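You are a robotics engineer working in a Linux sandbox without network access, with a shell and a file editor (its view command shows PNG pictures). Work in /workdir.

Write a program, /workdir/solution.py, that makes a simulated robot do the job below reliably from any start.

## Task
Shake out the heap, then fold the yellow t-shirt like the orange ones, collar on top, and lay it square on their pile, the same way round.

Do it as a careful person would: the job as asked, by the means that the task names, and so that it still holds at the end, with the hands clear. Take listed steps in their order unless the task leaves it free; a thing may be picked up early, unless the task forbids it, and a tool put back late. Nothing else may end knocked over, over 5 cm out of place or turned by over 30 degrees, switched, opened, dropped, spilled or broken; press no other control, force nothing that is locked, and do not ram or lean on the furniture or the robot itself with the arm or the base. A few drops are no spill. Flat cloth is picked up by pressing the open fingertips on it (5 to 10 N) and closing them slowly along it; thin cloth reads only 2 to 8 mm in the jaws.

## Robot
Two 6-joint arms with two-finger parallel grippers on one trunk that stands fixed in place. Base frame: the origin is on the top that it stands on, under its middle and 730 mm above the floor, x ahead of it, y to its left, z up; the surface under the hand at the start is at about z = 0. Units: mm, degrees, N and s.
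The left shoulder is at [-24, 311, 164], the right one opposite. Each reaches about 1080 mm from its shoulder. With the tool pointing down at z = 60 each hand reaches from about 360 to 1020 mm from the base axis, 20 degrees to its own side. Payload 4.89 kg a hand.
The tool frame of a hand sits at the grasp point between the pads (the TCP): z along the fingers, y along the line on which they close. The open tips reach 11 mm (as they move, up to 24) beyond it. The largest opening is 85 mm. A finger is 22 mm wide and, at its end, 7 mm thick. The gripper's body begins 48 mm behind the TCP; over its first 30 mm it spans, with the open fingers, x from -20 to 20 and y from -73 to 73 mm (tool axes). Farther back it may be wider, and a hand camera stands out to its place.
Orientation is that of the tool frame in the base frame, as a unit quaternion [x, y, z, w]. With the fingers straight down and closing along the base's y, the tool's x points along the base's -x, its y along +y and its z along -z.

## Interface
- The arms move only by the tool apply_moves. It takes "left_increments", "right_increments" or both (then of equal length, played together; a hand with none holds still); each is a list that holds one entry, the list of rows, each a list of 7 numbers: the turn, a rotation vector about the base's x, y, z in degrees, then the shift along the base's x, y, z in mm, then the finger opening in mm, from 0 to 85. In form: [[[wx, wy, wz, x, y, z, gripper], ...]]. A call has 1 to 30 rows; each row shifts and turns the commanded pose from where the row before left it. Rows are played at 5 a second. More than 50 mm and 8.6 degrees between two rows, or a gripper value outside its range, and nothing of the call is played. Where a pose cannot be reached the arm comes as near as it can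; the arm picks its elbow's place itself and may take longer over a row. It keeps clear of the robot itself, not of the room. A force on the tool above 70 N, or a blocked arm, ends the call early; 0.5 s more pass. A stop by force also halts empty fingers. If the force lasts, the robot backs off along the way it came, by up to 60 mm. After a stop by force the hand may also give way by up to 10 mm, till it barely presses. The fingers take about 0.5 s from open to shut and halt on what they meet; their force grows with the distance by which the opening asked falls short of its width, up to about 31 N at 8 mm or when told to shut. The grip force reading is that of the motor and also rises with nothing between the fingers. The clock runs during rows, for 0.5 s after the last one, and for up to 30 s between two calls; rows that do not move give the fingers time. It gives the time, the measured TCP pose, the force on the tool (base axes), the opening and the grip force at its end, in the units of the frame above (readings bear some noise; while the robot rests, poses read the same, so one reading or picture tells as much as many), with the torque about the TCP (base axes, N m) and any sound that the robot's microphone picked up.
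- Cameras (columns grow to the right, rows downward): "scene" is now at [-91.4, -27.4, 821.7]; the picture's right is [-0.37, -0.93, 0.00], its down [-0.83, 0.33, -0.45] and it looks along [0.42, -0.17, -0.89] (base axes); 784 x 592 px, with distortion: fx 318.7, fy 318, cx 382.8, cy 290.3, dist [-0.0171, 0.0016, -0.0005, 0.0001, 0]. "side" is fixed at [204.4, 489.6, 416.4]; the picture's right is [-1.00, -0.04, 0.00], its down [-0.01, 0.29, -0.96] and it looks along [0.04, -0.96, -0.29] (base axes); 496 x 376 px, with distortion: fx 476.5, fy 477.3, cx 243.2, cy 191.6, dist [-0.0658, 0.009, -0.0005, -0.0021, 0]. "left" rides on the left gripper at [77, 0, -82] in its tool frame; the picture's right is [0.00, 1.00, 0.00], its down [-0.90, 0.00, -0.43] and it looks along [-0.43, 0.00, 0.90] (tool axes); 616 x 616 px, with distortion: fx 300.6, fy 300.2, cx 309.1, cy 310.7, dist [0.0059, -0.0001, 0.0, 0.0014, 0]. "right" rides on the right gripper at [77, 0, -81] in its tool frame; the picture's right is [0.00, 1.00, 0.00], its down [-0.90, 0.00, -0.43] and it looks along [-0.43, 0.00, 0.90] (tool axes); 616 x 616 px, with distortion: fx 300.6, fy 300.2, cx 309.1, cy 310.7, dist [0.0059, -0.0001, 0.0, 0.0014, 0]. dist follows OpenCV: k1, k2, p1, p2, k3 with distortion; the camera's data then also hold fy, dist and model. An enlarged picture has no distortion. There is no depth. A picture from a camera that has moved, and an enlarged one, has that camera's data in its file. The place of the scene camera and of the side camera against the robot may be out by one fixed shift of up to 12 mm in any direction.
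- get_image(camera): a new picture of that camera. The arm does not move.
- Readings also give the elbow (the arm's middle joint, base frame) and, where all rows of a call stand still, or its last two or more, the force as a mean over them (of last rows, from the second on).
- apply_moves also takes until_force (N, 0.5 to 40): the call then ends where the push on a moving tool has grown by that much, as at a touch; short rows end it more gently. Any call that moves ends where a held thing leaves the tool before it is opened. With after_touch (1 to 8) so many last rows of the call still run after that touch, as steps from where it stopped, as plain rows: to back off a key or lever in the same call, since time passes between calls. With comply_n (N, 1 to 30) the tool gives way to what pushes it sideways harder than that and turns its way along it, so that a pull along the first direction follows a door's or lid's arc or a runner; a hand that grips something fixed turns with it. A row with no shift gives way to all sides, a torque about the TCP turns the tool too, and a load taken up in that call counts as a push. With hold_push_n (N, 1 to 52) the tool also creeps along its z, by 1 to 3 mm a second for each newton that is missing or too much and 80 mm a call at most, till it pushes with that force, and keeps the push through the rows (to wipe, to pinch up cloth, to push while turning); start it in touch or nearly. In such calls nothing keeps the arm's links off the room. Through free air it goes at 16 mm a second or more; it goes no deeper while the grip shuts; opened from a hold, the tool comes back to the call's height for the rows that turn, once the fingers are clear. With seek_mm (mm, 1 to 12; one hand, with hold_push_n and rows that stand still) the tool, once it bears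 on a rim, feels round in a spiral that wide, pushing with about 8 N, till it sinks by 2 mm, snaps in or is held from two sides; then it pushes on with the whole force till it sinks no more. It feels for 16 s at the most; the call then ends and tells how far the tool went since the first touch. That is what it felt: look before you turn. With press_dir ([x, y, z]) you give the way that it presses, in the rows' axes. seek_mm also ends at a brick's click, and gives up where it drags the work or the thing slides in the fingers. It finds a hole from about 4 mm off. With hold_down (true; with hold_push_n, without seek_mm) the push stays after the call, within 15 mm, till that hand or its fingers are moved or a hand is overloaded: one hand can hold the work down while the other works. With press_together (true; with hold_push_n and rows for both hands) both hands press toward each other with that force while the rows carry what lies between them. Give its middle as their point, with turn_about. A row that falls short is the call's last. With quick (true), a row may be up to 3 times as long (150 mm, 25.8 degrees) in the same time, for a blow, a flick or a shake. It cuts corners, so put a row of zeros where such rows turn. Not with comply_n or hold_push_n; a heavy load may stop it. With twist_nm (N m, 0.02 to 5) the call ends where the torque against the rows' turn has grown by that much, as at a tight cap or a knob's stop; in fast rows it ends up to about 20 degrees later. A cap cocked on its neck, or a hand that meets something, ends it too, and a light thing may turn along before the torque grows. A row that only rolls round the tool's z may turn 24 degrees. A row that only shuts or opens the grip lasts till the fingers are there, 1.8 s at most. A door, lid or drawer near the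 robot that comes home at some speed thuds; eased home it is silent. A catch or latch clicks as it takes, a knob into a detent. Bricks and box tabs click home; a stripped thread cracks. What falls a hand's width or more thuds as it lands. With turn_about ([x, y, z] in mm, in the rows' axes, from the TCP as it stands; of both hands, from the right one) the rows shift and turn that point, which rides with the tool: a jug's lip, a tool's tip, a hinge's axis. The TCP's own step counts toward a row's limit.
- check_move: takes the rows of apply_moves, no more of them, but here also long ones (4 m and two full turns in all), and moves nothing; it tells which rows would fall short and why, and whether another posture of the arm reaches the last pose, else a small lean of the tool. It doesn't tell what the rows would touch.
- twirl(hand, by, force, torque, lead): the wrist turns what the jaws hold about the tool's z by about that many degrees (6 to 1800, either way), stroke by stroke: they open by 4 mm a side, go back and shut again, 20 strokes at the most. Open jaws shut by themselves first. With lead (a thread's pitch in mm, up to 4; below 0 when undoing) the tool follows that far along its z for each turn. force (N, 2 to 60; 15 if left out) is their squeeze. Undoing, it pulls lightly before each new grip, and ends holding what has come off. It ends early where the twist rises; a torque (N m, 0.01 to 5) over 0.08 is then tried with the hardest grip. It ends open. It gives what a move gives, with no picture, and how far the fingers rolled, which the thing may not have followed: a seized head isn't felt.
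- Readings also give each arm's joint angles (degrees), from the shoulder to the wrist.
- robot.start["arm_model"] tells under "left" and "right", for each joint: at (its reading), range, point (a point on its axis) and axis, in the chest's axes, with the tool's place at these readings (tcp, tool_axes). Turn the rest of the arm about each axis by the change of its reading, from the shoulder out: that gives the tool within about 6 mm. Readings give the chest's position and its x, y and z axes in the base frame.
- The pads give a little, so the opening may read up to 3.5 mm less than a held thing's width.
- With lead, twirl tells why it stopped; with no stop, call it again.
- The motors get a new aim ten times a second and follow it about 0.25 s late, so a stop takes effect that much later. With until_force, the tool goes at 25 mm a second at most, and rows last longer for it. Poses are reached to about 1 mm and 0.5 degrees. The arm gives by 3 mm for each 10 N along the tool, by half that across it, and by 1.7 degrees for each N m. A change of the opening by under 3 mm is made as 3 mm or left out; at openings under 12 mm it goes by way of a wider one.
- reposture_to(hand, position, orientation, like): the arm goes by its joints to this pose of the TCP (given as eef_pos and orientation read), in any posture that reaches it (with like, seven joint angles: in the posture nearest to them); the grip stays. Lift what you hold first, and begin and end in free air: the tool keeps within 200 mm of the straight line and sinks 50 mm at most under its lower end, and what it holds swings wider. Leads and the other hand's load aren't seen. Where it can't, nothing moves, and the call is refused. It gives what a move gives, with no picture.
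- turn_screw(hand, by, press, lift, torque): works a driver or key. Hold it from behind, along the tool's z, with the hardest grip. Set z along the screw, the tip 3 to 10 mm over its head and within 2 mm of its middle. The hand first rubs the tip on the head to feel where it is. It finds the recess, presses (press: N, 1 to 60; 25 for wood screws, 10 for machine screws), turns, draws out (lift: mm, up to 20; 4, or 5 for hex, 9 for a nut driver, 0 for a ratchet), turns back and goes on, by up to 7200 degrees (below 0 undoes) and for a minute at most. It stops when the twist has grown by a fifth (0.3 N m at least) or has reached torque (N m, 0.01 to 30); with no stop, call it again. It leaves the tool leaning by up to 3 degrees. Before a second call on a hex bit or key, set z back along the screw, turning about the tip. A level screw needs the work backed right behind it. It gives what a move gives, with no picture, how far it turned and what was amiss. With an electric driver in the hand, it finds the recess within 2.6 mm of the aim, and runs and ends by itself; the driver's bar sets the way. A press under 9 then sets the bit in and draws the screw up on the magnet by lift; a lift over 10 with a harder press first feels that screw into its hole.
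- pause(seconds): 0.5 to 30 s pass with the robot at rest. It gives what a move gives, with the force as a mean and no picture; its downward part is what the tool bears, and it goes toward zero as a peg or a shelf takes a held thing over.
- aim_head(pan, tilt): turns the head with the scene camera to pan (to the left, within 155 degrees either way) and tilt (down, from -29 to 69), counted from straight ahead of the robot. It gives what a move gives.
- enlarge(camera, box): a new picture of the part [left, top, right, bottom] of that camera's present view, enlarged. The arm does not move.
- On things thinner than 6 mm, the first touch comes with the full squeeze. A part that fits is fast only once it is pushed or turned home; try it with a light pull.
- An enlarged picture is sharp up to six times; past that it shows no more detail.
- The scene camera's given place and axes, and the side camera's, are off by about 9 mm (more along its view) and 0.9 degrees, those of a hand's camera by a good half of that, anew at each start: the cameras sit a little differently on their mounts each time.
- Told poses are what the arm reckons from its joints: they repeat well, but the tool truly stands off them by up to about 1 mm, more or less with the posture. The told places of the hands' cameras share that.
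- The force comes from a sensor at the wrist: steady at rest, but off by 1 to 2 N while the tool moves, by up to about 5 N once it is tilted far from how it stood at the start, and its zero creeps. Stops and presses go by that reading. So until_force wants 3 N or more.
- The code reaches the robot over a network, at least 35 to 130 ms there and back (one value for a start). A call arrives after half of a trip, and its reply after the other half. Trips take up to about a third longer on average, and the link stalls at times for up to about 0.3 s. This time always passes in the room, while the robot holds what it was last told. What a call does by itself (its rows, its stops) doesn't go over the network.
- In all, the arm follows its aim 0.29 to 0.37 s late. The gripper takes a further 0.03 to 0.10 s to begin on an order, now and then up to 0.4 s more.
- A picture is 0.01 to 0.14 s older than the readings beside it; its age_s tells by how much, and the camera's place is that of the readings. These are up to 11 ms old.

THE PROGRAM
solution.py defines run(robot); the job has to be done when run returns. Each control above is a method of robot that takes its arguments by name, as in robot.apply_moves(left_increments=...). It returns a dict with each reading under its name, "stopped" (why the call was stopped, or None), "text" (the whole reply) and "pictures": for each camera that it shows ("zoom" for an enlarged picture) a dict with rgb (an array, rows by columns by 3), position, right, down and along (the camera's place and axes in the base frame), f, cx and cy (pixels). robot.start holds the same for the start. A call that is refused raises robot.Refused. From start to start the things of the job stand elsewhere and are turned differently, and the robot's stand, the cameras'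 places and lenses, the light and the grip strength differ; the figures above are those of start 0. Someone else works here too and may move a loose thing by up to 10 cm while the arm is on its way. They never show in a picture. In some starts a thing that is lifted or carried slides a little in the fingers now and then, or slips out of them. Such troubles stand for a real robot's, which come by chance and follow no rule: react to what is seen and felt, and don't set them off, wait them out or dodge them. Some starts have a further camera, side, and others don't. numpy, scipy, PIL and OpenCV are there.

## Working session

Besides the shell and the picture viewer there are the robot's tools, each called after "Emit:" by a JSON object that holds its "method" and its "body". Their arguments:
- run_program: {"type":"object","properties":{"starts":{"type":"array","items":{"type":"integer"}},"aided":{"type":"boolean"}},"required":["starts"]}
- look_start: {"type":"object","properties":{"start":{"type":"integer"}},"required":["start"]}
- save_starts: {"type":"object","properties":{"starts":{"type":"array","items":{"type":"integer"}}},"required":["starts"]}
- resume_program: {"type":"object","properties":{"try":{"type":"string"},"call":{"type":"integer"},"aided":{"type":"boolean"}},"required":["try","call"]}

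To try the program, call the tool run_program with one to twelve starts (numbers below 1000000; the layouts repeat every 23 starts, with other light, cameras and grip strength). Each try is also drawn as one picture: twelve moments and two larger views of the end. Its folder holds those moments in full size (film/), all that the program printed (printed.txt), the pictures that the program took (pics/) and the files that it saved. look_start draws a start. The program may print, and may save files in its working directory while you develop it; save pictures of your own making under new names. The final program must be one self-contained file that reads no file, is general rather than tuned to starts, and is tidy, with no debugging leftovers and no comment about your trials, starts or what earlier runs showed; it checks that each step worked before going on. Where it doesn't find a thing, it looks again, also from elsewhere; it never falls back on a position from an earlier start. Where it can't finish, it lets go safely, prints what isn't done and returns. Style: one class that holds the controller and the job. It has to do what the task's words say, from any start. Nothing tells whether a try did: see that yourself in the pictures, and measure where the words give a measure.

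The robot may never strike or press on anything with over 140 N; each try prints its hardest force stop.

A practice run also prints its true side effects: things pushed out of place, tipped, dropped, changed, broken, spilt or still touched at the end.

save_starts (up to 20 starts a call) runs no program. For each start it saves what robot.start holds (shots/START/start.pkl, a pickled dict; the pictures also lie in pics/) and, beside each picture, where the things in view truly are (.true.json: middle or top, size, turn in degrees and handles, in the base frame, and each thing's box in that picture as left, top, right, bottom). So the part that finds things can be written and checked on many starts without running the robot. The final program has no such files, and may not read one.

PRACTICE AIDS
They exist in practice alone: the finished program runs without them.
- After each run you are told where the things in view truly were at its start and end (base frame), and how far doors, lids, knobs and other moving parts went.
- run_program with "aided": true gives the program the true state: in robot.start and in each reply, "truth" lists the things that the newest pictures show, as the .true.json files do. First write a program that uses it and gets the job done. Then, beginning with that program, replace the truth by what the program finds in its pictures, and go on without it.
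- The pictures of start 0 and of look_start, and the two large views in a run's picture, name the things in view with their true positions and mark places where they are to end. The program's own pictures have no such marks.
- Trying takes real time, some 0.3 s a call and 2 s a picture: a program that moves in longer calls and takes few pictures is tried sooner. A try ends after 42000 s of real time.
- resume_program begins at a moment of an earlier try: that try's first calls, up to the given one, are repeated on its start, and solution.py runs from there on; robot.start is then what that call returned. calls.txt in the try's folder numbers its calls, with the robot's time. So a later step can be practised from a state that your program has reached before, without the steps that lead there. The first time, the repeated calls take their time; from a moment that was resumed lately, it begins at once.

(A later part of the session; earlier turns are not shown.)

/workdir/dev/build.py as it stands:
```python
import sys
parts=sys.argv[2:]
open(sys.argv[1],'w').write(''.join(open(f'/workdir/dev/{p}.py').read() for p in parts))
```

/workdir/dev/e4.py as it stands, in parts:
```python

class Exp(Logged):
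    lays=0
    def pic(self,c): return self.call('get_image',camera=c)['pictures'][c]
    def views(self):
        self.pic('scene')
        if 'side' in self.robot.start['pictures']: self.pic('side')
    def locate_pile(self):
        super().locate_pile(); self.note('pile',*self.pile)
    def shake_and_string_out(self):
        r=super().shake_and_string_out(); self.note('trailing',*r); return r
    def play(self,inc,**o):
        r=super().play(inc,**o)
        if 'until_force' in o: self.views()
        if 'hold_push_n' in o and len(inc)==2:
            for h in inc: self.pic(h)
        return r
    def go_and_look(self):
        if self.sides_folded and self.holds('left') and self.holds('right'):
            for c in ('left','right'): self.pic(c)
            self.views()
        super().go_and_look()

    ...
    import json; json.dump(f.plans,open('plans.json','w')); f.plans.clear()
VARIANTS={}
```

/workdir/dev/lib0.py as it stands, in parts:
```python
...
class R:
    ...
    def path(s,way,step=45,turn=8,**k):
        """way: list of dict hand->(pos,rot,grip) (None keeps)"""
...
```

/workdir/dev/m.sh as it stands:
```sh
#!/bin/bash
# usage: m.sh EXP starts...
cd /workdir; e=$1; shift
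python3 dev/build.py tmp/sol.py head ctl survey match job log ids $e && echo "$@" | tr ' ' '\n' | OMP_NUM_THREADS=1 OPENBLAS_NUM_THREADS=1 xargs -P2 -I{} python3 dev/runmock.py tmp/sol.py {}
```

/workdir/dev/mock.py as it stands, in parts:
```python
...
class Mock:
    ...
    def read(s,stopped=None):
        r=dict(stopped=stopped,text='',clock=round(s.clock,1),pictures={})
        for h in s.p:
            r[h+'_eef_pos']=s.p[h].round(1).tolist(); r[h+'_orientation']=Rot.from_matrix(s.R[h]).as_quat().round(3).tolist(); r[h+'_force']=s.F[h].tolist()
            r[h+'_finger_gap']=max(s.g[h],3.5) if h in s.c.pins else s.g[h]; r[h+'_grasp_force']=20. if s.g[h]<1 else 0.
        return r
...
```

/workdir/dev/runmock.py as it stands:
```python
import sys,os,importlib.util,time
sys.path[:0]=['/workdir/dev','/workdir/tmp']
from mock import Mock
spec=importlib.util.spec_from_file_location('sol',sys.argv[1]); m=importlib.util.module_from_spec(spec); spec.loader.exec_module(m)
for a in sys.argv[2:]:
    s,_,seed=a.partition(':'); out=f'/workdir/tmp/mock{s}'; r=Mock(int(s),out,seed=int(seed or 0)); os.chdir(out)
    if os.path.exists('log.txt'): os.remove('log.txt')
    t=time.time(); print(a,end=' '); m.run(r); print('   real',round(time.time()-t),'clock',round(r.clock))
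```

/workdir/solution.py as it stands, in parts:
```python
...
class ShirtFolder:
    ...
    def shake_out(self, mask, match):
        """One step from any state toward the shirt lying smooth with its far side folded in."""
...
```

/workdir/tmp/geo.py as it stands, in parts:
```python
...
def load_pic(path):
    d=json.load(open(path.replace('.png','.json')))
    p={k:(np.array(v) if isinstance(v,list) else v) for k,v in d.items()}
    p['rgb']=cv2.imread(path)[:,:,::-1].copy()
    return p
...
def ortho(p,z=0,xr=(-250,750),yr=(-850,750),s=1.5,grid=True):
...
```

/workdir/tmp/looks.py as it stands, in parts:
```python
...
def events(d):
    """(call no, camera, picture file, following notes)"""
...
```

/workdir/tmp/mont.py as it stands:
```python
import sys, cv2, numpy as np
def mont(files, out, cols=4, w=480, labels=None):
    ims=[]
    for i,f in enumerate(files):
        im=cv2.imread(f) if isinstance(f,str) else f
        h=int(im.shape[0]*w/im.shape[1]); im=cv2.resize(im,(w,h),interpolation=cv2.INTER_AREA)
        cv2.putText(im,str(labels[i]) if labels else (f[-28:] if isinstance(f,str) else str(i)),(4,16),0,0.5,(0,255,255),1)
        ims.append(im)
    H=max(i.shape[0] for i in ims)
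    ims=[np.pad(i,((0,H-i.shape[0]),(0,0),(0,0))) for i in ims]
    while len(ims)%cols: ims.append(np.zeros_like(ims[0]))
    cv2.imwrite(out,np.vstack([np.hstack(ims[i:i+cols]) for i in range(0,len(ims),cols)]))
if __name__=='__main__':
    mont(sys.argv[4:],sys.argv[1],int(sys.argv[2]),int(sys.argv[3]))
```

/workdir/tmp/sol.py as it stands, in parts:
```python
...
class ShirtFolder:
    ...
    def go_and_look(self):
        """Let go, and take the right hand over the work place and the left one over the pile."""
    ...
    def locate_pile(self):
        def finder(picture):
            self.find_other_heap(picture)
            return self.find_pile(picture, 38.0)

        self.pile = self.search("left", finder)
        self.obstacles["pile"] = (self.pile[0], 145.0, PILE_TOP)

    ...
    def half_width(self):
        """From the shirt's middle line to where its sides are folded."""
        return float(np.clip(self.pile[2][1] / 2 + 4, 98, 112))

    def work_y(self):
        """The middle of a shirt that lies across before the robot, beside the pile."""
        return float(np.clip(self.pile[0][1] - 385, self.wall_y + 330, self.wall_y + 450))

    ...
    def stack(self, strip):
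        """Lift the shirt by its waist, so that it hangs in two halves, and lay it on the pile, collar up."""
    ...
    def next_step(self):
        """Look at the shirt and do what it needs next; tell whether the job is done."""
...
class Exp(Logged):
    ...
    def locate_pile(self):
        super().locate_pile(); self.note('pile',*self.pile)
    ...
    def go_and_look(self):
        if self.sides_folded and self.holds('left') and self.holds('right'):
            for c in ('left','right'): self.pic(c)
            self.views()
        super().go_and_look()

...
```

```bash
cd /workdir; cat tmp/side.py; cat > tmp/late2.py <<'E'
import sys,importlib.util,json,numpy as np,cv2
sys.path[:0]=['/workdir/dev','/workdir/tmp']
from mock import Mock
from mont import mont
spec=importlib.util.spec_from_file_location('sol','/workdir/tmp/sol.py'); m=importlib.util.module_from_spec(spec); spec.loader.exec_module(m)
def draw(r,y0=400):
    c=r.c; im=np.full((330,520,3),90,np.uint8); s=2.2
    P=lambda x:np.stack([(y0-x[...,1])/s,(700-x[...,0])/s],-1)
    px,py,a=r.L['pile']; a=np.radians(a); M=np.array([[np.cos(a),np.sin(a)],[-np.sin(a),np.cos(a)]])
    cv2.fillPoly(im,[P(np.array([(115,103),(115,-103),(-115,-103),(-115,103)])@M+[px,py]).astype(np.int32)],(60,120,210))
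    X=c.x[c.T]; up=np.cross(X[:,1]-X[:,0],X[:,2]-X[:,0])[:,2]>0; mm=c.uv[c.T].mean(1)
    for t in np.argsort(c.layer[c.T].mean(1)*1e3+X[...,2].mean(1)):
        col=(70,200,230) if up[t] else (40,140,170)
        if up[t] and np.hypot(mm[t,0],mm[t,1]-338)<30: col=(255,255,255)
        cv2.fillConvexPoly(im,P(X[t]).astype(np.int32),col)
    return im
def place(r,mid,ang,fold=None,kb=.05,mu=.7,damp=.965):
    c=r.c; uv=c.uv.copy(); c.kb=kb;c.mu=mu;c.damp=damp; z=np.full(len(uv),4.)
    if fold:
        o=np.abs(uv[:,0])>fold; uv[o,0]=np.sign(uv[o,0])*(2*fold-np.abs(uv[o,0])); z[o]=2
    a=np.radians(ang); c.x=np.c_[mid+np.outer(uv[:,1]-240,[np.cos(a),np.sin(a)])+np.outer(uv[:,0],[np.sin(a),-np.cos(a)]),z]; c.v*=0; c.layer[:]=z*1e-3
def go(start,ang,mode,**var):
    r=Mock(start); f=m.Exp(r); f.wall_x,f.wall_y=r.wx,r.wy; notes=[]
    f.note=lambda *a: notes.append(' '.join(str(np.round(x,1).tolist() if isinstance(x,(np.ndarray,float,np.floating)) else x) for x in a))
    for k,v in var.items(): setattr(f,k,v)
    f.go_and_look(); f.locate_pile(); ims=[]
    if mode=='strip': place(r,np.array([r.wx-95-f.half_width(),f.work_y()]),ang,f.half_width()); f.sides_folded=True
    else: place(r,np.array([r.wx-290,f.work_y()]),ang)
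    for k in range(2):
        try: done=f.next_step()
        except m.Trouble as e: notes.append('TROUBLE '+str(e)); break
        f.go_and_look(); ims.append(draw(r))
        if done: break
    while len(ims)<2: ims.append(np.zeros((330,520,3),np.uint8))
    print(start,ang,round(r.clock),*[n[:130] for n in notes if n.startswith(('TROU','      tight','box','hold','==','span'))],sep='\n   ')
    return ims
if __name__=='__main__':
    ims=[];lab=[]
    for s in sys.argv[2:]:
        for ang in (90,-90):
            ims+=go(int(s),ang,sys.argv[1])[:1 if sys.argv[1]=='strip' else 2]; lab+=[f'{s} {ang}']*(1 if sys.argv[1]=='strip' else 2)
    mont(ims,'/workdir/tmp/m1.png',4,400,lab)
E
cd tmp; OMP_NUM_THREADS=1 python3 late2.py strip 0 2 9 6 13 19 1 2>&1 | tail -120
```

```text
import sys,os,importlib.util,time,itertools; sys.path[:0]=['/workdir/dev','/workdir/tmp']
import numpy as np, cv2
from mock import Mock; from mont import mont
spec=importlib.util.spec_from_file_location('sol','/workdir/tmp/sol.py'); m=importlib.util.module_from_spec(spec); spec.loader.exec_module(m)
os.chdir('/workdir/tmp')
def draw(r,yl=150):
    c=r.c; im=np.full((330,400,3),60,np.uint8); P=(np.c_[yl-c.x[:,1],660-c.x[:,0]]/2*8).astype(np.int32)
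    X=c.x[c.T]; up=np.cross(X[:,1]-X[:,0],X[:,2]-X[:,0])[:,2]>0
    for t in np.argsort(c.layer[c.T].mean(1)+X[:,:,2].mean(1)*1e-3):
        cv2.fillConvexPoly(im,P[c.T[t]],(60,170,200) if not up[t] else (170,140,60),shift=3); cv2.polylines(im,[P[c.T[t]]],True,(40,90,110),1,shift=3)
    cv2.line(im,(0,int((660-r.wx)/2)),(400,int((660-r.wx)/2)),(255,255,255),1)
    px,py,a=r.L['pile']; a=np.radians(a); q=np.array([(115,103),(115,-103),(-115,-103),(-115,103)])@np.array([[np.cos(a),np.sin(a)],[-np.sin(a),np.cos(a)]])+[px,py]
    cv2.polylines(im,[(np.c_[yl-q[:,1],660-q[:,0]]/2).astype(np.int32)],True,(0,100,255),1)
    return im
def flat(r,x0=480,y0=-490,kb=.25,mu=.7,damp=.975,fold=103):
    c=r.c; c.kb=kb; c.mu=mu; c.damp=damp; u,v=c.uv.T; u=-u
    c.x=np.c_[x0+np.where(u>fold,2*fold-u,u),y0+v,np.where(u>fold,8.,2.)]; c.v*=0
def trial(start,kb,mu,damp,**var):
    r=Mock(start); flat(r,r.wx-170,r.wy+170,kb,mu,damp); f=m.Exp(r); f.note=lambda *a:None; f.wall_x,f.wall_y=r.wx,r.wy
    for k,v in var.items(): setattr(f,k,v)
    f.go_and_look(); f.locate_pile(); f.folds=1
    mask,motif=f.search('right',f.find_shirt); f.shake_out(mask,f.match_pattern(mask)); f.go_and_look()
    return r,f
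if __name__=='__main__':
    ims=[];lab=[]
    for var in eval(sys.argv[2]):
        for kb,mu,damp in [(.06,.7,.975),(.12,.5,.96),(.25,.7,.975),(.25,1,.96),(.5,.5,.985)]:
            try: r,f=trial(int(sys.argv[1]),kb,mu,damp,**var); ims.append(draw(r))
            except m.Trouble as e: print(e); ims.append(np.zeros((330,400,3),np.uint8))
            lab.append(f'{kb} {mu} {list(var.values())}')
    mont(ims,'/workdir/tmp/m1.png',5,380,lab)
/workdir/dev/mock.py:147: RuntimeWarning: invalid value encountered in cast
  U=(project(p,c.x)*8).astype(np.int32); ok=((c.x-p['position'])@p['along']>30)[c.T].all(1); m=c.uv[c.T].mean(1)
0
   90
   16
   box [447.0, -260.0] 90.0 [472.0, 202.0] [6.0, 4.0]
   == stack 1.8
0
   -90
   17
   box [446.0, -256.0] -90.0 [472.0, 204.0] [6.0, 4.0]
   == stack 1.8
2
   90
   17
   box [446.0, -278.0] 90.0 [472.0, 204.0] [4.0, 4.0]
   == stack 2.0
2
   -90
   17
   box [446.0, -274.0] -90.0 [472.0, 204.0] [6.0, 4.0]
   == stack 2.0
9
   90
   17
   box [446.0, -212.0] 90.0 [472.0, 204.0] [4.0, 4.0]
   == stack 2.0
9
   -90
   18
   box [446.0, -208.0] -90.0 [472.0, 204.0] [6.0, 4.0]
   == stack 2.0
6
   90
   17
   box [446.0, -212.0] 90.0 [472.0, 204.0] [4.0, 4.0]
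   == stack 2.0
6
   -90
   17
   box [446.0, -208.0] -90.0 [472.0, 204.0] [6.0, 4.0]
   == stack 2.0
13
   90
   16
   box [397.0, -172.0] 90.0 [472.0, 202.0] [6.0, 6.0]
   == stack 2.0
13
   -90
   17
   box [395.0, -168.0] -90.0 [472.0, 202.0] [6.0, 4.0]
   == stack 2.0
         tight left 1 joint 3 row 29 of 32 [89, 296, 98, 93, 25, 20, 0]
19
   90
   17
   box [397.0, -262.0] 90.0 [472.0, 202.0] [4.0, 6.0]
   == stack 2.0
19
   -90
   18
   box [397.0, -258.0] -90.0 [472.0, 202.0] [6.0, 6.0]
   == stack 2.0
         tight left -1 joint 3 row 30 of 33 [73, 296, 98, 90, 35, 20, 0]
         tight left -9 joint 3 row 5 of 11 [47, 272, 182, 81, 29, 6, 39]
1
   90
   4
   box [297.0, -262.0] 90.0 [472.0, 202.0] [4.0, 6.0]
   == stack 2.0
         tight left -30 arm (3, 17) row 5 of 7 [214, -262, 19, 0, 0, 0, 40]
         tight left -41 arm (3, 17) row 5 of 7 [214, -262, 19, 0, 0, 0, 40]
         tight left -30 arm (3, 17) row 5 of 7 [214, -262, 19, 0, 0, 0, 40]
   TROUBLE no free way for the left arm
1
   -90
   18
   box [296.5, -258.0] -90.0 [472.0, 203.0] [6.0, 5.0]
   == stack 2.0
         tight left 0 arm (3, 4) row 6 of 8 [380, -258, 19, 0, 0, 0, 40]
         tight right -3 self (5, 8) row 6 of 8 [213, -258, 21, 0, -10, 0, 40]
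         tight left 0 arm (3, 4) row 0 of 34 [381, -258, 2, 0, 0, 0, 0]
         tight right 0 arm (4, 3) row 0 of 34 [214, -258, 2, 0, -10, 0, 0]
```

View /workdir/tmp/m1.png

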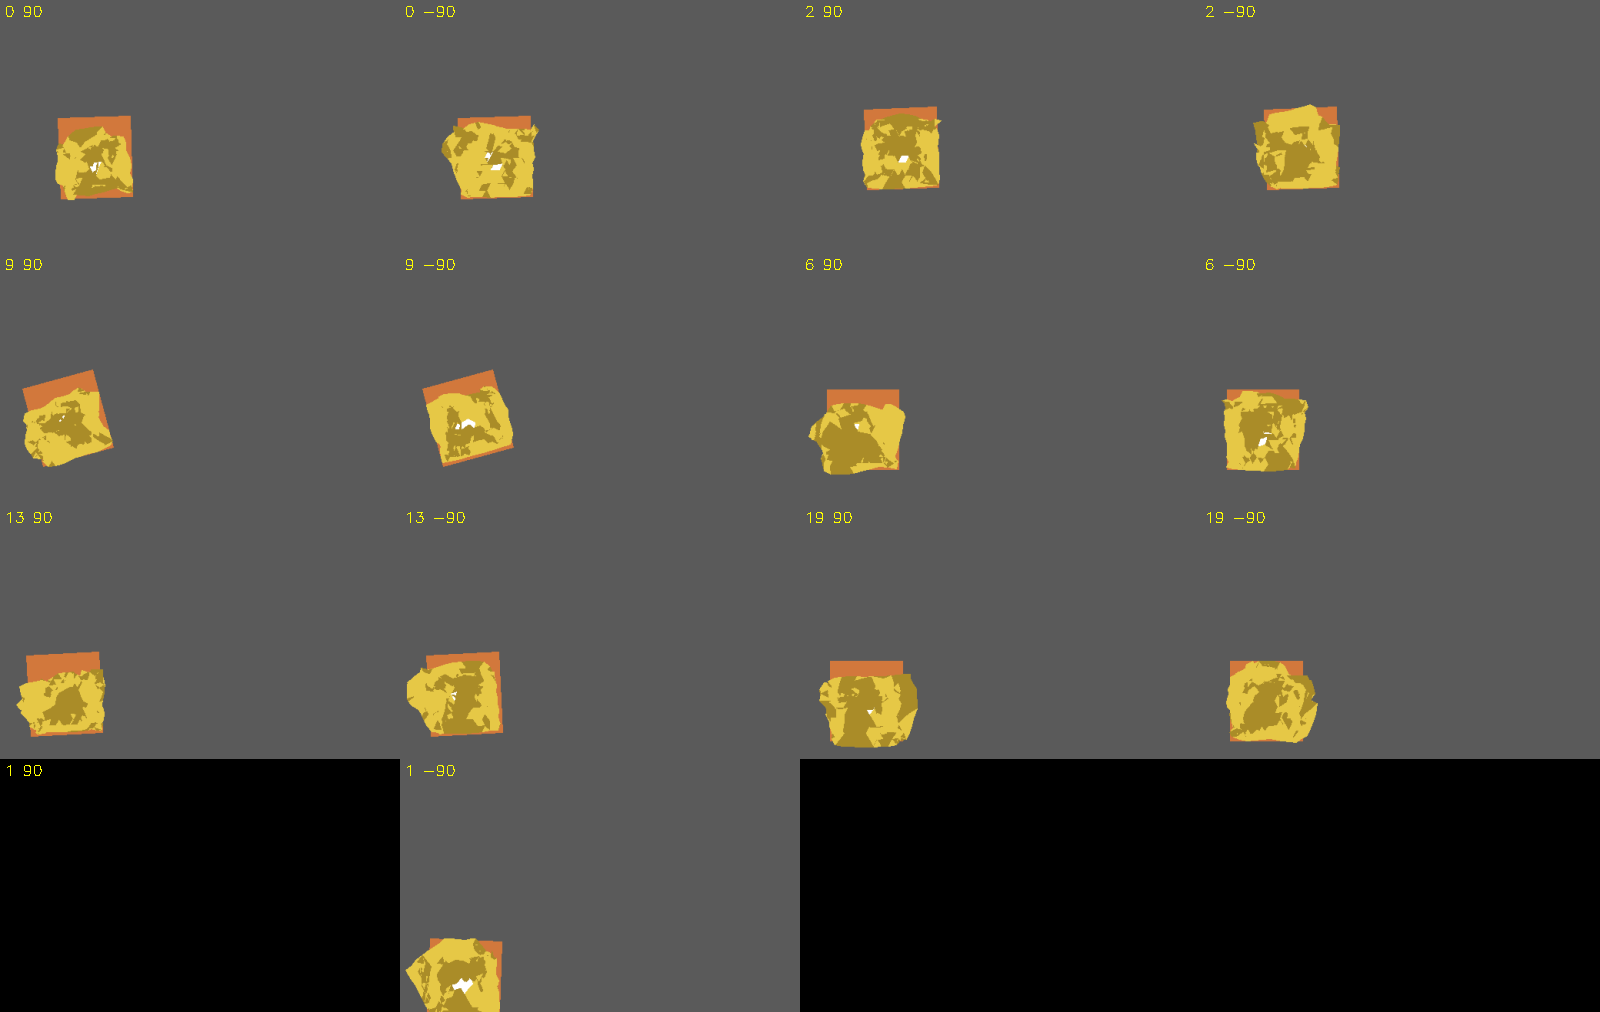

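```bash
cd /workdir/tmp; cp m1.png m2.png; OMP_NUM_THREADS=1 python3 late2.py flat 0 9 13 19 2>&1 | grep -v -i warning | tail -120
```

```text
  U=(project(p,c.x)*8).astype(np.int32); ok=((c.x-p['position'])@p['along']>30)[c.T].all(1); m=c.uv[c.T].mean(1)
0
   90
   77
   hold True 1 True
   == fold_sides 7.4
   span 426.5
   box [469.0, -231.5] 85.0 [376.8, 147.6] [70.4, 45.1]
   == shake_out 18.4
   TROUBLE the shirt stays tangled
0
   -90
   77
   hold True 1 True
   == fold_sides 7.4
   span 428.1
   box [456.1, -286.3] -89.5 [411.1, 154.6] [48.7, 28.0]
   == shake_out 18.4
   TROUBLE the shirt stays tangled
9
   90
   77
   hold True 1 True
   == fold_sides 7.6
   span 426.4
   box [472.3, -220.1] 91.5 [356.0, 157.9] [76.1, 40.0]
   == shake_out 18.6
   TROUBLE the shirt stays tangled
9
   -90
   89
   hold True 1 True
   == fold_sides 7.6
   span 426.4
   box [455.8, -214.5] -87.5 [447.1, 158.0] [20.9, 17.0]
   == shake_out 18.6
   == lay_out 77.7
   span 487.4
13
   90
   77
   hold True 1 True
   == fold_sides 7.6
   span 428.1
   box [419.2, -184.7] 85.5 [351.6, 159.6] [83.3, 46.3]
   == shake_out 18.6
   TROUBLE the shirt stays tangled
13
   -90
   89
   hold True 1 True
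   == fold_sides 7.6
   span 426.5
   == shake_out 18.6
   == lay_out 77.7
   span 506.0
19
   90
   89
   hold True 1 True
   == fold_sides 7.6
   span 426.6
   box [420.3, -279.9] 84.0 [289.1, 147.3] [119.3, 55.5]
   == shake_out 18.6
   == lay_out 77.9
   span 494.0
19
   -90
   89
   hold True 1 True
   == fold_sides 7.6
   span 426.6
   box [408.3, -266.1] -87.0 [460.7, 157.4] [13.0, 15.6]
   == shake_out 18.6
   == lay_out 78.5
   span 434.2
```

```bash
cd /workdir; python3 - <<'E'
s=open('dev/e4.py').read()
s=s.replace("""    def play(self,inc,**o):
        r=super().play(inc,**o)""","""    def shake_out(self,*a):
        if self.state['clock']>115: raise Enough()
        super().shake_out(*a)
    def play(self,inc,**o):
        if self.state['clock']>(185 if self.sides_folded else 150): raise Enough()
        r=super().play(inc,**o)""")
s=s.replace("class Exp(Logged):","class Enough(Exception): pass\nclass Exp(Logged):")
s=s.replace("VARIANTS={}","""B=dict(box_tolerance=200.,trail=0)
VARIANTS={0:B, 2:dict(B,z_depth=30.), 3:dict(B,z_speed=120.,peel=120.), 5:dict(B,trail=1,z_depth=0.), 6:dict(B,z_depth=30.,z_back=30.,waist_opening=30.),
 9:dict(B,trail=1,peel=120.), 10:dict(B,z_back=30.,pile_lead=55.), 13:dict(B,z_depth=30.,z_speed=120.), 14:dict(B,z_speed=300.,waist_opening=30.), 17:dict(B,trail=1,z_back=-10.),
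 19:dict(B,waist_inset=26.), 20:dict(B,z_depth=0.,z_back=30.,final_tilt=0.)}""")
open('dev/e4.py','w').write(s)
E
dev/m.sh e4 13 2>&1 | tail -3; python3 dev/build.py solution.py head ctl survey match job log ids e4; python3 -m py_compile solution.py
```

```text
  U=(project(p,c.x)*8).astype(np.int32); ok=((c.x-p['position'])@p['along']>30)[c.T].all(1); m=c.uv[c.T].mean(1)
13 FAIL 141.0 Enough()
   real 11 clock 141
```

Emit:
{"method": "run_program", "body": {"starts": [0,2,3,5,6,9,10,13,14,17,19,20]}}

```text
start 0: the program ran to its end; ended at 142 s after 69 calls; force stops 0; side effects: none; picture: runs/010_start0/film.png
truly, at the start (base frame, mm): yellow t-shirt middle [283.0, -137.0, 35.0], its own corners (two of the hem, then the upper outer ends) [[288.0, -56.0, 2.0], [306.0, -132.0, 1.0], [185.0, -153.0, 1.0], [356.0, -76.0, 3.0]], the middle of its top edge [230.0, -228.0, 2.0], 17% lying open; folded orange t-shirt middle [248.0, 127.0, 37.0], turned -88.0 degrees; folded orange t-shirt middle [246.0, 119.0, 16.0], turned -90.0 degrees; laundry board middle [247.0, 120.0, 3.0], turned -89.0 degrees
truly, at the end (base frame, mm): yellow t-shirt middle [249.0, 120.0, 59.0], its own corners (two of the hem, then the upper outer ends) [[351.0, 223.0, 62.0], [358.0, 15.0, 34.0], [316.0, 142.0, 62.0], [327.0, 167.0, 64.0]], the middle of its top edge [367.0, 107.0, 49.0], 30% lying open; folded orange t-shirt middle [248.0, 127.0, 37.0], turned -88.0 degrees; folded orange t-shirt middle [246.0, 119.0, 16.0], turned -90.0 degrees
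done True 141.2

start 2: the program ran to its end; ended at 129 s after 68 calls; force stops 0; side effects: none; picture: runs/010_start2/film.png
truly, at the start (base frame, mm): yellow t-shirt middle [263.0, -119.0, 35.0], its own corners (two of the hem, then the upper outer ends) [[259.0, -200.0, 2.0], [240.0, -124.0, 1.0], [361.0, -102.0, 1.0], [190.0, -180.0, 3.0]], the middle of its top edge [316.0, -28.0, 1.0], 17% lying open; folded orange t-shirt middle [274.0, 109.0, 37.0], turned -88.0 degrees; folded orange t-shirt middle [272.0, 102.0, 16.0], turned -90.0 degrees; laundry board middle [273.0, 103.0, 3.0], turned -89.0 degrees; blue shorts middle [502.0, 333.0, 33.0], its own corners (two of the hem, then the upper outer ends) [[554.0, 324.0, 1.0], [549.0, 441.0, 1.0], [441.0, 456.0, 3.0], [414.0, 306.0, 3.0]], the middle of its top edge [485.0, 411.0, 1.0], 18% lying open
truly, at the end (base frame, mm): yellow t-shirt middle [262.0, 98.0, 62.0], its own corners (two of the hem, then the upper outer ends) [[334.0, 209.0, 77.0], [374.0, 70.0, 54.0], [352.0, 124.0, 54.0], [339.0, 163.0, 59.0]], the middle of its top edge [375.0, 86.0, 57.0], 29% lying open; folded orange t-shirt middle [274.0, 109.0, 37.0], turned -88.0 degrees; folded orange t-shirt middle [272.0, 102.0, 16.0], turned -90.0 degrees
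done True 128.3

start 3: the program ran to its end; ended at 151 s after 64 calls; force stops 0; side effects: none; picture: runs/010_start3/film.png
truly, at the start (base frame, mm): yellow t-shirt middle [263.0, -119.0, 35.0], its own corners (two of the hem, then the upper outer ends) [[259.0, -200.0, 2.0], [240.0, -124.0, 1.0], [361.0, -102.0, 1.0], [190.0, -180.0, 3.0]], the middle of its top edge [316.0, -28.0, 2.0], 17% lying open; folded orange t-shirt middle [232.0, 190.0, 37.0], turned -90.0 degrees; folded orange t-shirt middle [230.0, 181.0, 16.0], turned -92.0 degrees; laundry board middle [231.0, 183.0, 3.0], turned -91.0 degrees
truly, at the end (base frame, mm): yellow t-shirt middle [457.0, -166.0, 6.0], its own corners (two of the hem, then the upper outer ends) [[287.0, -386.0, 9.0], [598.0, -428.0, 17.0], [462.0, -89.0, 6.0], [319.0, -49.0, 8.0]], the middle of its top edge [507.0, 49.0, 2.0], 76% lying open; folded orange t-shirt middle [232.0, 190.0, 37.0], turned -90.0 degrees; folded orange t-shirt middle [230.0, 181.0, 16.0], turned -92.0 degrees
FAIL 150.9 Enough()

start 5: the program ran to its end; ended at 170 s after 80 calls; force stops 0; side effects: none; picture: runs/010_start5/film.png
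truly, at the start (base frame, mm): yellow t-shirt middle [283.0, -137.0, 35.0], its own corners (two of the hem, then the upper outer ends) [[288.0, -56.0, 2.0], [306.0, -132.0, 1.0], [185.0, -153.0, 1.0], [356.0, -76.0, 3.0]], the middle of its top edge [230.0, -228.0, 2.0], 17% lying open; folded orange t-shirt middle [241.0, 142.0, 37.0], turned -82.0 degrees; folded orange t-shirt middle [243.0, 139.0, 16.0], turned -85.0 degrees; laundry board middle [241.0, 135.0, 3.0], turned -84.0 degrees; blue shorts middle [502.0, 333.0, 33.0], its own corners (two of the hem, then the upper outer ends) [[554.0, 324.0, 1.0], [549.0, 441.0, 1.0], [441.0, 456.0, 3.0], [414.0, 306.0, 3.0]], the middle of its top edge [485.0, 411.0, 1.0], 18% lying open
truly, at the end (base frame, mm): yellow t-shirt middle [223.0, 131.0, 60.0], its own corners (two of the hem, then the upper outer ends) [[290.0, 215.0, 65.0], [335.0, 84.0, 49.0], [296.0, 121.0, 62.0], [256.0, 192.0, 64.0]], the middle of its top edge [354.0, 174.0, 72.0], 33% lying open; folded orange t-shirt middle [241.0, 142.0, 37.0], turned -82.0 degrees; folded orange t-shirt middle [243.0, 139.0, 16.0], turned -85.0 degrees
done True 169.6

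start 6: the program ran to its end; ended at 140 s after 62 calls; force stops 0; side effects: none; picture: runs/010_start6/film.png
truly, at the start (base frame, mm): yellow t-shirt middle [283.0, -137.0, 35.0], its own corners (two of the hem, then the upper outer ends) [[288.0, -56.0, 2.0], [306.0, -132.0, 1.0], [185.0, -153.0, 1.0], [356.0, -76.0, 3.0]], the middle of its top edge [230.0, -228.0, 2.0], 17% lying open
truly, at the end (base frame, mm): yellow t-shirt middle [442.0, -242.0, 5.0], its own corners (two of the hem, then the upper outer ends) [[584.0, 36.0, 8.0], [271.0, -13.0, 2.0], [255.0, -359.0, 1.0], [499.0, -313.0, 1.0]], the middle of its top edge [488.0, -464.0, 2.0], 83% lying open; folded orange t-shirt middle [193.0, 220.0, 37.0], turned -90.0 degrees
FAIL 139.6 Enough()

start 9: the program ran to its end; ended at 154 s after 66 calls; force stops 0; side effects: child tee is still touched; picture: runs/010_start9/film.png
truly, at the start (base frame, mm): yellow t-shirt middle [283.0, -137.0, 35.0], its own corners (two of the hem, then the upper outer ends) [[288.0, -56.0, 2.0], [306.0, -132.0, 1.0], [185.0, -153.0, 1.0], [356.0, -76.0, 3.0]], the middle of its top edge [230.0, -228.0, 2.0], 17% lying open
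truly, at the end (base frame, mm): yellow t-shirt middle [348.0, -181.0, 5.0], its own corners (two of the hem, then the upper outer ends) [[206.0, -441.0, 27.0], [509.0, -407.0, 7.0], [573.0, -23.0, 3.0], [307.0, -104.0, 8.0]], the middle of its top edge [328.0, 31.0, 2.0], 80% lying open; folded orange t-shirt middle [229.0, 204.0, 16.0], turned -78.0 degrees; laundry board middle [227.0, 198.0, 3.0], turned -77.0 degrees; folded orange t-shirt middle [226.0, 205.0, 37.0], turned -75.0 degrees; blue shorts middle [502.0, 333.0, 33.0], its own corners (two of the hem, then the upper outer ends) [[554.0, 324.0, 1.0], [549.0, 441.0, 1.0], [441.0, 456.0, 3.0], [414.0, 306.0, 3.0]], the middle of its top edge [485.0, 411.0, 1.0], 18% lying open
FAIL 153.1 Enough()

start 10: the program ran to its end; ended at 168 s after 81 calls; force stops 0; side effects: none; picture: runs/010_start10/film.png
truly, at the start (base frame, mm): yellow t-shirt middle [283.0, -137.0, 35.0], its own corners (two of the hem, then the upper outer ends) [[288.0, -56.0, 2.0], [306.0, -132.0, 1.0], [185.0, -153.0, 1.0], [356.0, -76.0, 3.0]], the middle of its top edge [230.0, -228.0, 2.0], 17% lying open; folded orange t-shirt middle [244.0, 128.0, 37.0], turned -90.0 degrees; folded orange t-shirt middle [242.0, 119.0, 16.0], turned -93.0 degrees; laundry board middle [243.0, 121.0, 3.0], turned -91.0 degrees; blue shorts middle [502.0, 333.0, 33.0], its own corners (two of the hem, then the upper outer ends) [[554.0, 324.0, 1.0], [549.0, 441.0, 1.0], [441.0, 456.0, 3.0], [414.0, 306.0, 3.0]], the middle of its top edge [485.0, 411.0, 1.0], 18% lying open
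truly, at the end (base frame, mm): yellow t-shirt middle [225.0, 123.0, 57.0], its own corners (two of the hem, then the upper outer ends) [[349.0, 207.0, 60.0], [327.0, 3.0, 30.0], [279.0, 120.0, 60.0], [305.0, 135.0, 63.0]], the middle of its top edge [343.0, 123.0, 51.0], 31% lying open; folded orange t-shirt middle [244.0, 128.0, 37.0], turned -90.0 degrees; folded orange t-shirt middle [242.0, 119.0, 16.0], turned -93.0 degrees
done True 167.5

start 13: the program ran to its end; ended at 134 s after 65 calls; force stops 0; side effects: none; picture: runs/010_start13/film.png
truly, at the start (base frame, mm): yellow t-shirt middle [233.0, -87.0, 35.0], its own corners (two of the hem, then the upper outer ends) [[238.0, -6.0, 2.0], [256.0, -82.0, 1.0], [135.0, -104.0, 1.0], [306.0, -26.0, 3.0]], the middle of its top edge [180.0, -178.0, 2.0], 17% lying open
truly, at the end (base frame, mm): yellow t-shirt middle [410.0, -161.0, 18.0], its own corners (two of the hem, then the upper outer ends) [[433.0, -53.0, 3.0], [329.0, -63.0, 17.0], [420.0, -139.0, 25.0], [394.0, -94.0, 13.0]], the middle of its top edge [413.0, -59.0, 4.0], 25% lying open; folded orange t-shirt middle [147.0, 211.0, 37.0], turned -86.0 degrees
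FAIL 134.1 Enough()

start 14: the program ran to its end; ended at 143 s after 74 calls; force stops 0; side effects: none; picture: runs/010_start14/film.png
truly, at the start (base frame, mm): yellow t-shirt middle [283.0, -137.0, 35.0], its own corners (two of the hem, then the upper outer ends) [[288.0, -56.0, 2.0], [306.0, -132.0, 1.0], [185.0, -153.0, 1.0], [356.0, -76.0, 3.0]], the middle of its top edge [230.0, -228.0, 2.0], 17% lying open; folded orange t-shirt middle [267.0, 136.0, 37.0], turned -91.0 degrees; folded orange t-shirt middle [265.0, 126.0, 16.0], turned -94.0 degrees; laundry board middle [266.0, 130.0, 3.0], turned -93.0 degrees
truly, at the end (base frame, mm): yellow t-shirt middle [245.0, 142.0, 57.0], its own corners (two of the hem, then the upper outer ends) [[334.0, 185.0, 52.0], [326.0, 76.0, 62.0], [315.0, 40.0, 50.0], [340.0, 189.0, 52.0]], the middle of its top edge [385.0, 129.0, 68.0], 34% lying open; folded orange t-shirt middle [267.0, 136.0, 37.0], turned -91.0 degrees; folded orange t-shirt middle [264.0, 127.0, 16.0], turned -94.0 degrees
done True 142.3

start 17: the program ran to its end; ended at 152 s after 60 calls; force stops 0; side effects: child tee is still touched; picture: runs/010_start17/film.png
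truly, at the start (base frame, mm): yellow t-shirt middle [263.0, -119.0, 35.0], its own corners (two of the hem, then the upper outer ends) [[259.0, -200.0, 2.0], [240.0, -124.0, 1.0], [361.0, -102.0, 1.0], [190.0, -180.0, 3.0]], the middle of its top edge [316.0, -28.0, 2.0], 17% lying open; folded orange t-shirt middle [236.0, 183.0, 37.0], turned -96.0 degrees; folded orange t-shirt middle [233.0, 170.0, 16.0], turned -99.0 degrees; laundry board middle [234.0, 177.0, 3.0], turned -97.0 degrees; blue shorts middle [502.0, 333.0, 33.0], its own corners (two of the hem, then the upper outer ends) [[554.0, 324.0, 1.0], [549.0, 441.0, 1.0], [441.0, 456.0, 3.0], [414.0, 306.0, 3.0]], the middle of its top edge [485.0, 411.0, 1.0], 18% lying open
truly, at the end (base frame, mm): yellow t-shirt middle [340.0, -247.0, 5.0], its own corners (two of the hem, then the upper outer ends) [[492.0, -14.0, 11.0], [221.0, 26.0, 2.0], [324.0, -314.0, 7.0], [539.0, -398.0, 8.0]], the middle of its top edge [297.0, -465.0, 2.0], 75% lying open; folded orange t-shirt middle [236.0, 183.0, 37.0], turned -96.0 degrees; laundry board middle [234.0, 177.0, 3.0], turned -97.0 degrees; folded orange t-shirt middle [233.0, 170.0, 16.0], turned -99.0 degrees; blue shorts middle [502.0, 333.0, 33.0], its own corners (two of the hem, then the upper outer ends) [[554.0, 324.0, 1.0], [549.0, 441.0, 1.0], [441.0, 456.0, 3.0], [414.0, 306.0, 3.0]], the middle of its top edge [485.0, 411.0, 1.0], 18% lying open
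FAIL 151.5 Enough()

start 19: the program ran to its end; ended at 119 s after 45 calls; force stops 0; side effects: none; picture: runs/010_start19/film.png
truly, at the start (base frame, mm): yellow t-shirt middle [233.0, -187.0, 35.0], its own corners (two of the hem, then the upper outer ends) [[238.0, -106.0, 2.0], [256.0, -182.0, 1.0], [135.0, -204.0, 1.0], [306.0, -126.0, 3.0]], the middle of its top edge [180.0, -278.0, 2.0], 17% lying open; blue shorts middle [452.0, 283.0, 33.0], its own corners (two of the hem, then the upper outer ends) [[504.0, 274.0, 1.0], [499.0, 391.0, 1.0], [391.0, 406.0, 3.0], [364.0, 256.0, 3.0]], the middle of its top edge [435.0, 361.0, 1.0], 18% lying open
truly, at the end (base frame, mm): yellow t-shirt middle [416.0, -288.0, 6.0], its own corners (two of the hem, then the upper outer ends) [[541.0, -14.0, 36.0], [336.0, -73.0, 2.0], [192.0, -433.0, 1.0], [404.0, -357.0, 13.0]], the middle of its top edge [466.0, -505.0, 2.0], 71% lying open; folded orange t-shirt middle [146.0, 212.0, 37.0], turned -86.0 degrees
FAIL 118.7 Enough()

start 20: the program ran to its end; ended at 145 s after 74 calls; force stops 0; side effects: none; picture: runs/010_start20/film.png
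truly, at the start (base frame, mm): yellow t-shirt middle [263.0, -119.0, 35.0], its own corners (two of the hem, then the upper outer ends) [[259.0, -200.0, 2.0], [240.0, -124.0, 1.0], [361.0, -102.0, 1.0], [190.0, -180.0, 3.0]], the middle of its top edge [316.0, -28.0, 2.0], 17% lying open; folded orange t-shirt middle [218.0, 207.0, 37.0], turned -86.0 degrees; folded orange t-shirt middle [219.0, 201.0, 16.0], turned -89.0 degrees; laundry board middle [217.0, 200.0, 3.0], turned -87.0 degrees
truly, at the end (base frame, mm): yellow t-shirt middle [217.0, 214.0, 58.0], its own corners (two of the hem, then the upper outer ends) [[315.0, 312.0, 23.0], [319.0, 129.0, 53.0], [277.0, 221.0, 53.0], [293.0, 279.0, 61.0]], the middle of its top edge [337.0, 205.0, 51.0], 32% lying open; folded orange t-shirt middle [218.0, 207.0, 37.0], turned -86.0 degrees; folded orange t-shirt middle [219.0, 201.0, 16.0], turned -89.0 degrees
done True 144.5
```

```bash
cd /workdir; python3 - <<'E'
import sys,glob,cv2,numpy as np
sys.path.insert(0,'tmp')
from geo import *; from mont import mont; from looks import events
ims=[];lab=[]
for s in (0,2,5,10,14,20):
    ev=events(f'runs/010_start{s}')
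    b=[e for e in ev if any(x.startswith('box') for x in e['notes'])][-1]
    ims.append(ortho(load_pic(b['file']),9,(250,650),(-560,60),1.2)); lab.append(f'{s} strip')
    e=[e for e in ev if e['cam']=='left'][-1]
    ims.append(ortho(load_pic(e['file']),60,(40,440),(-160,460),1.2)); lab.append(f'{s} final')
mont(ims,'tmp/m1.png',4,500,lab)
E
```

```text
(no output)
```

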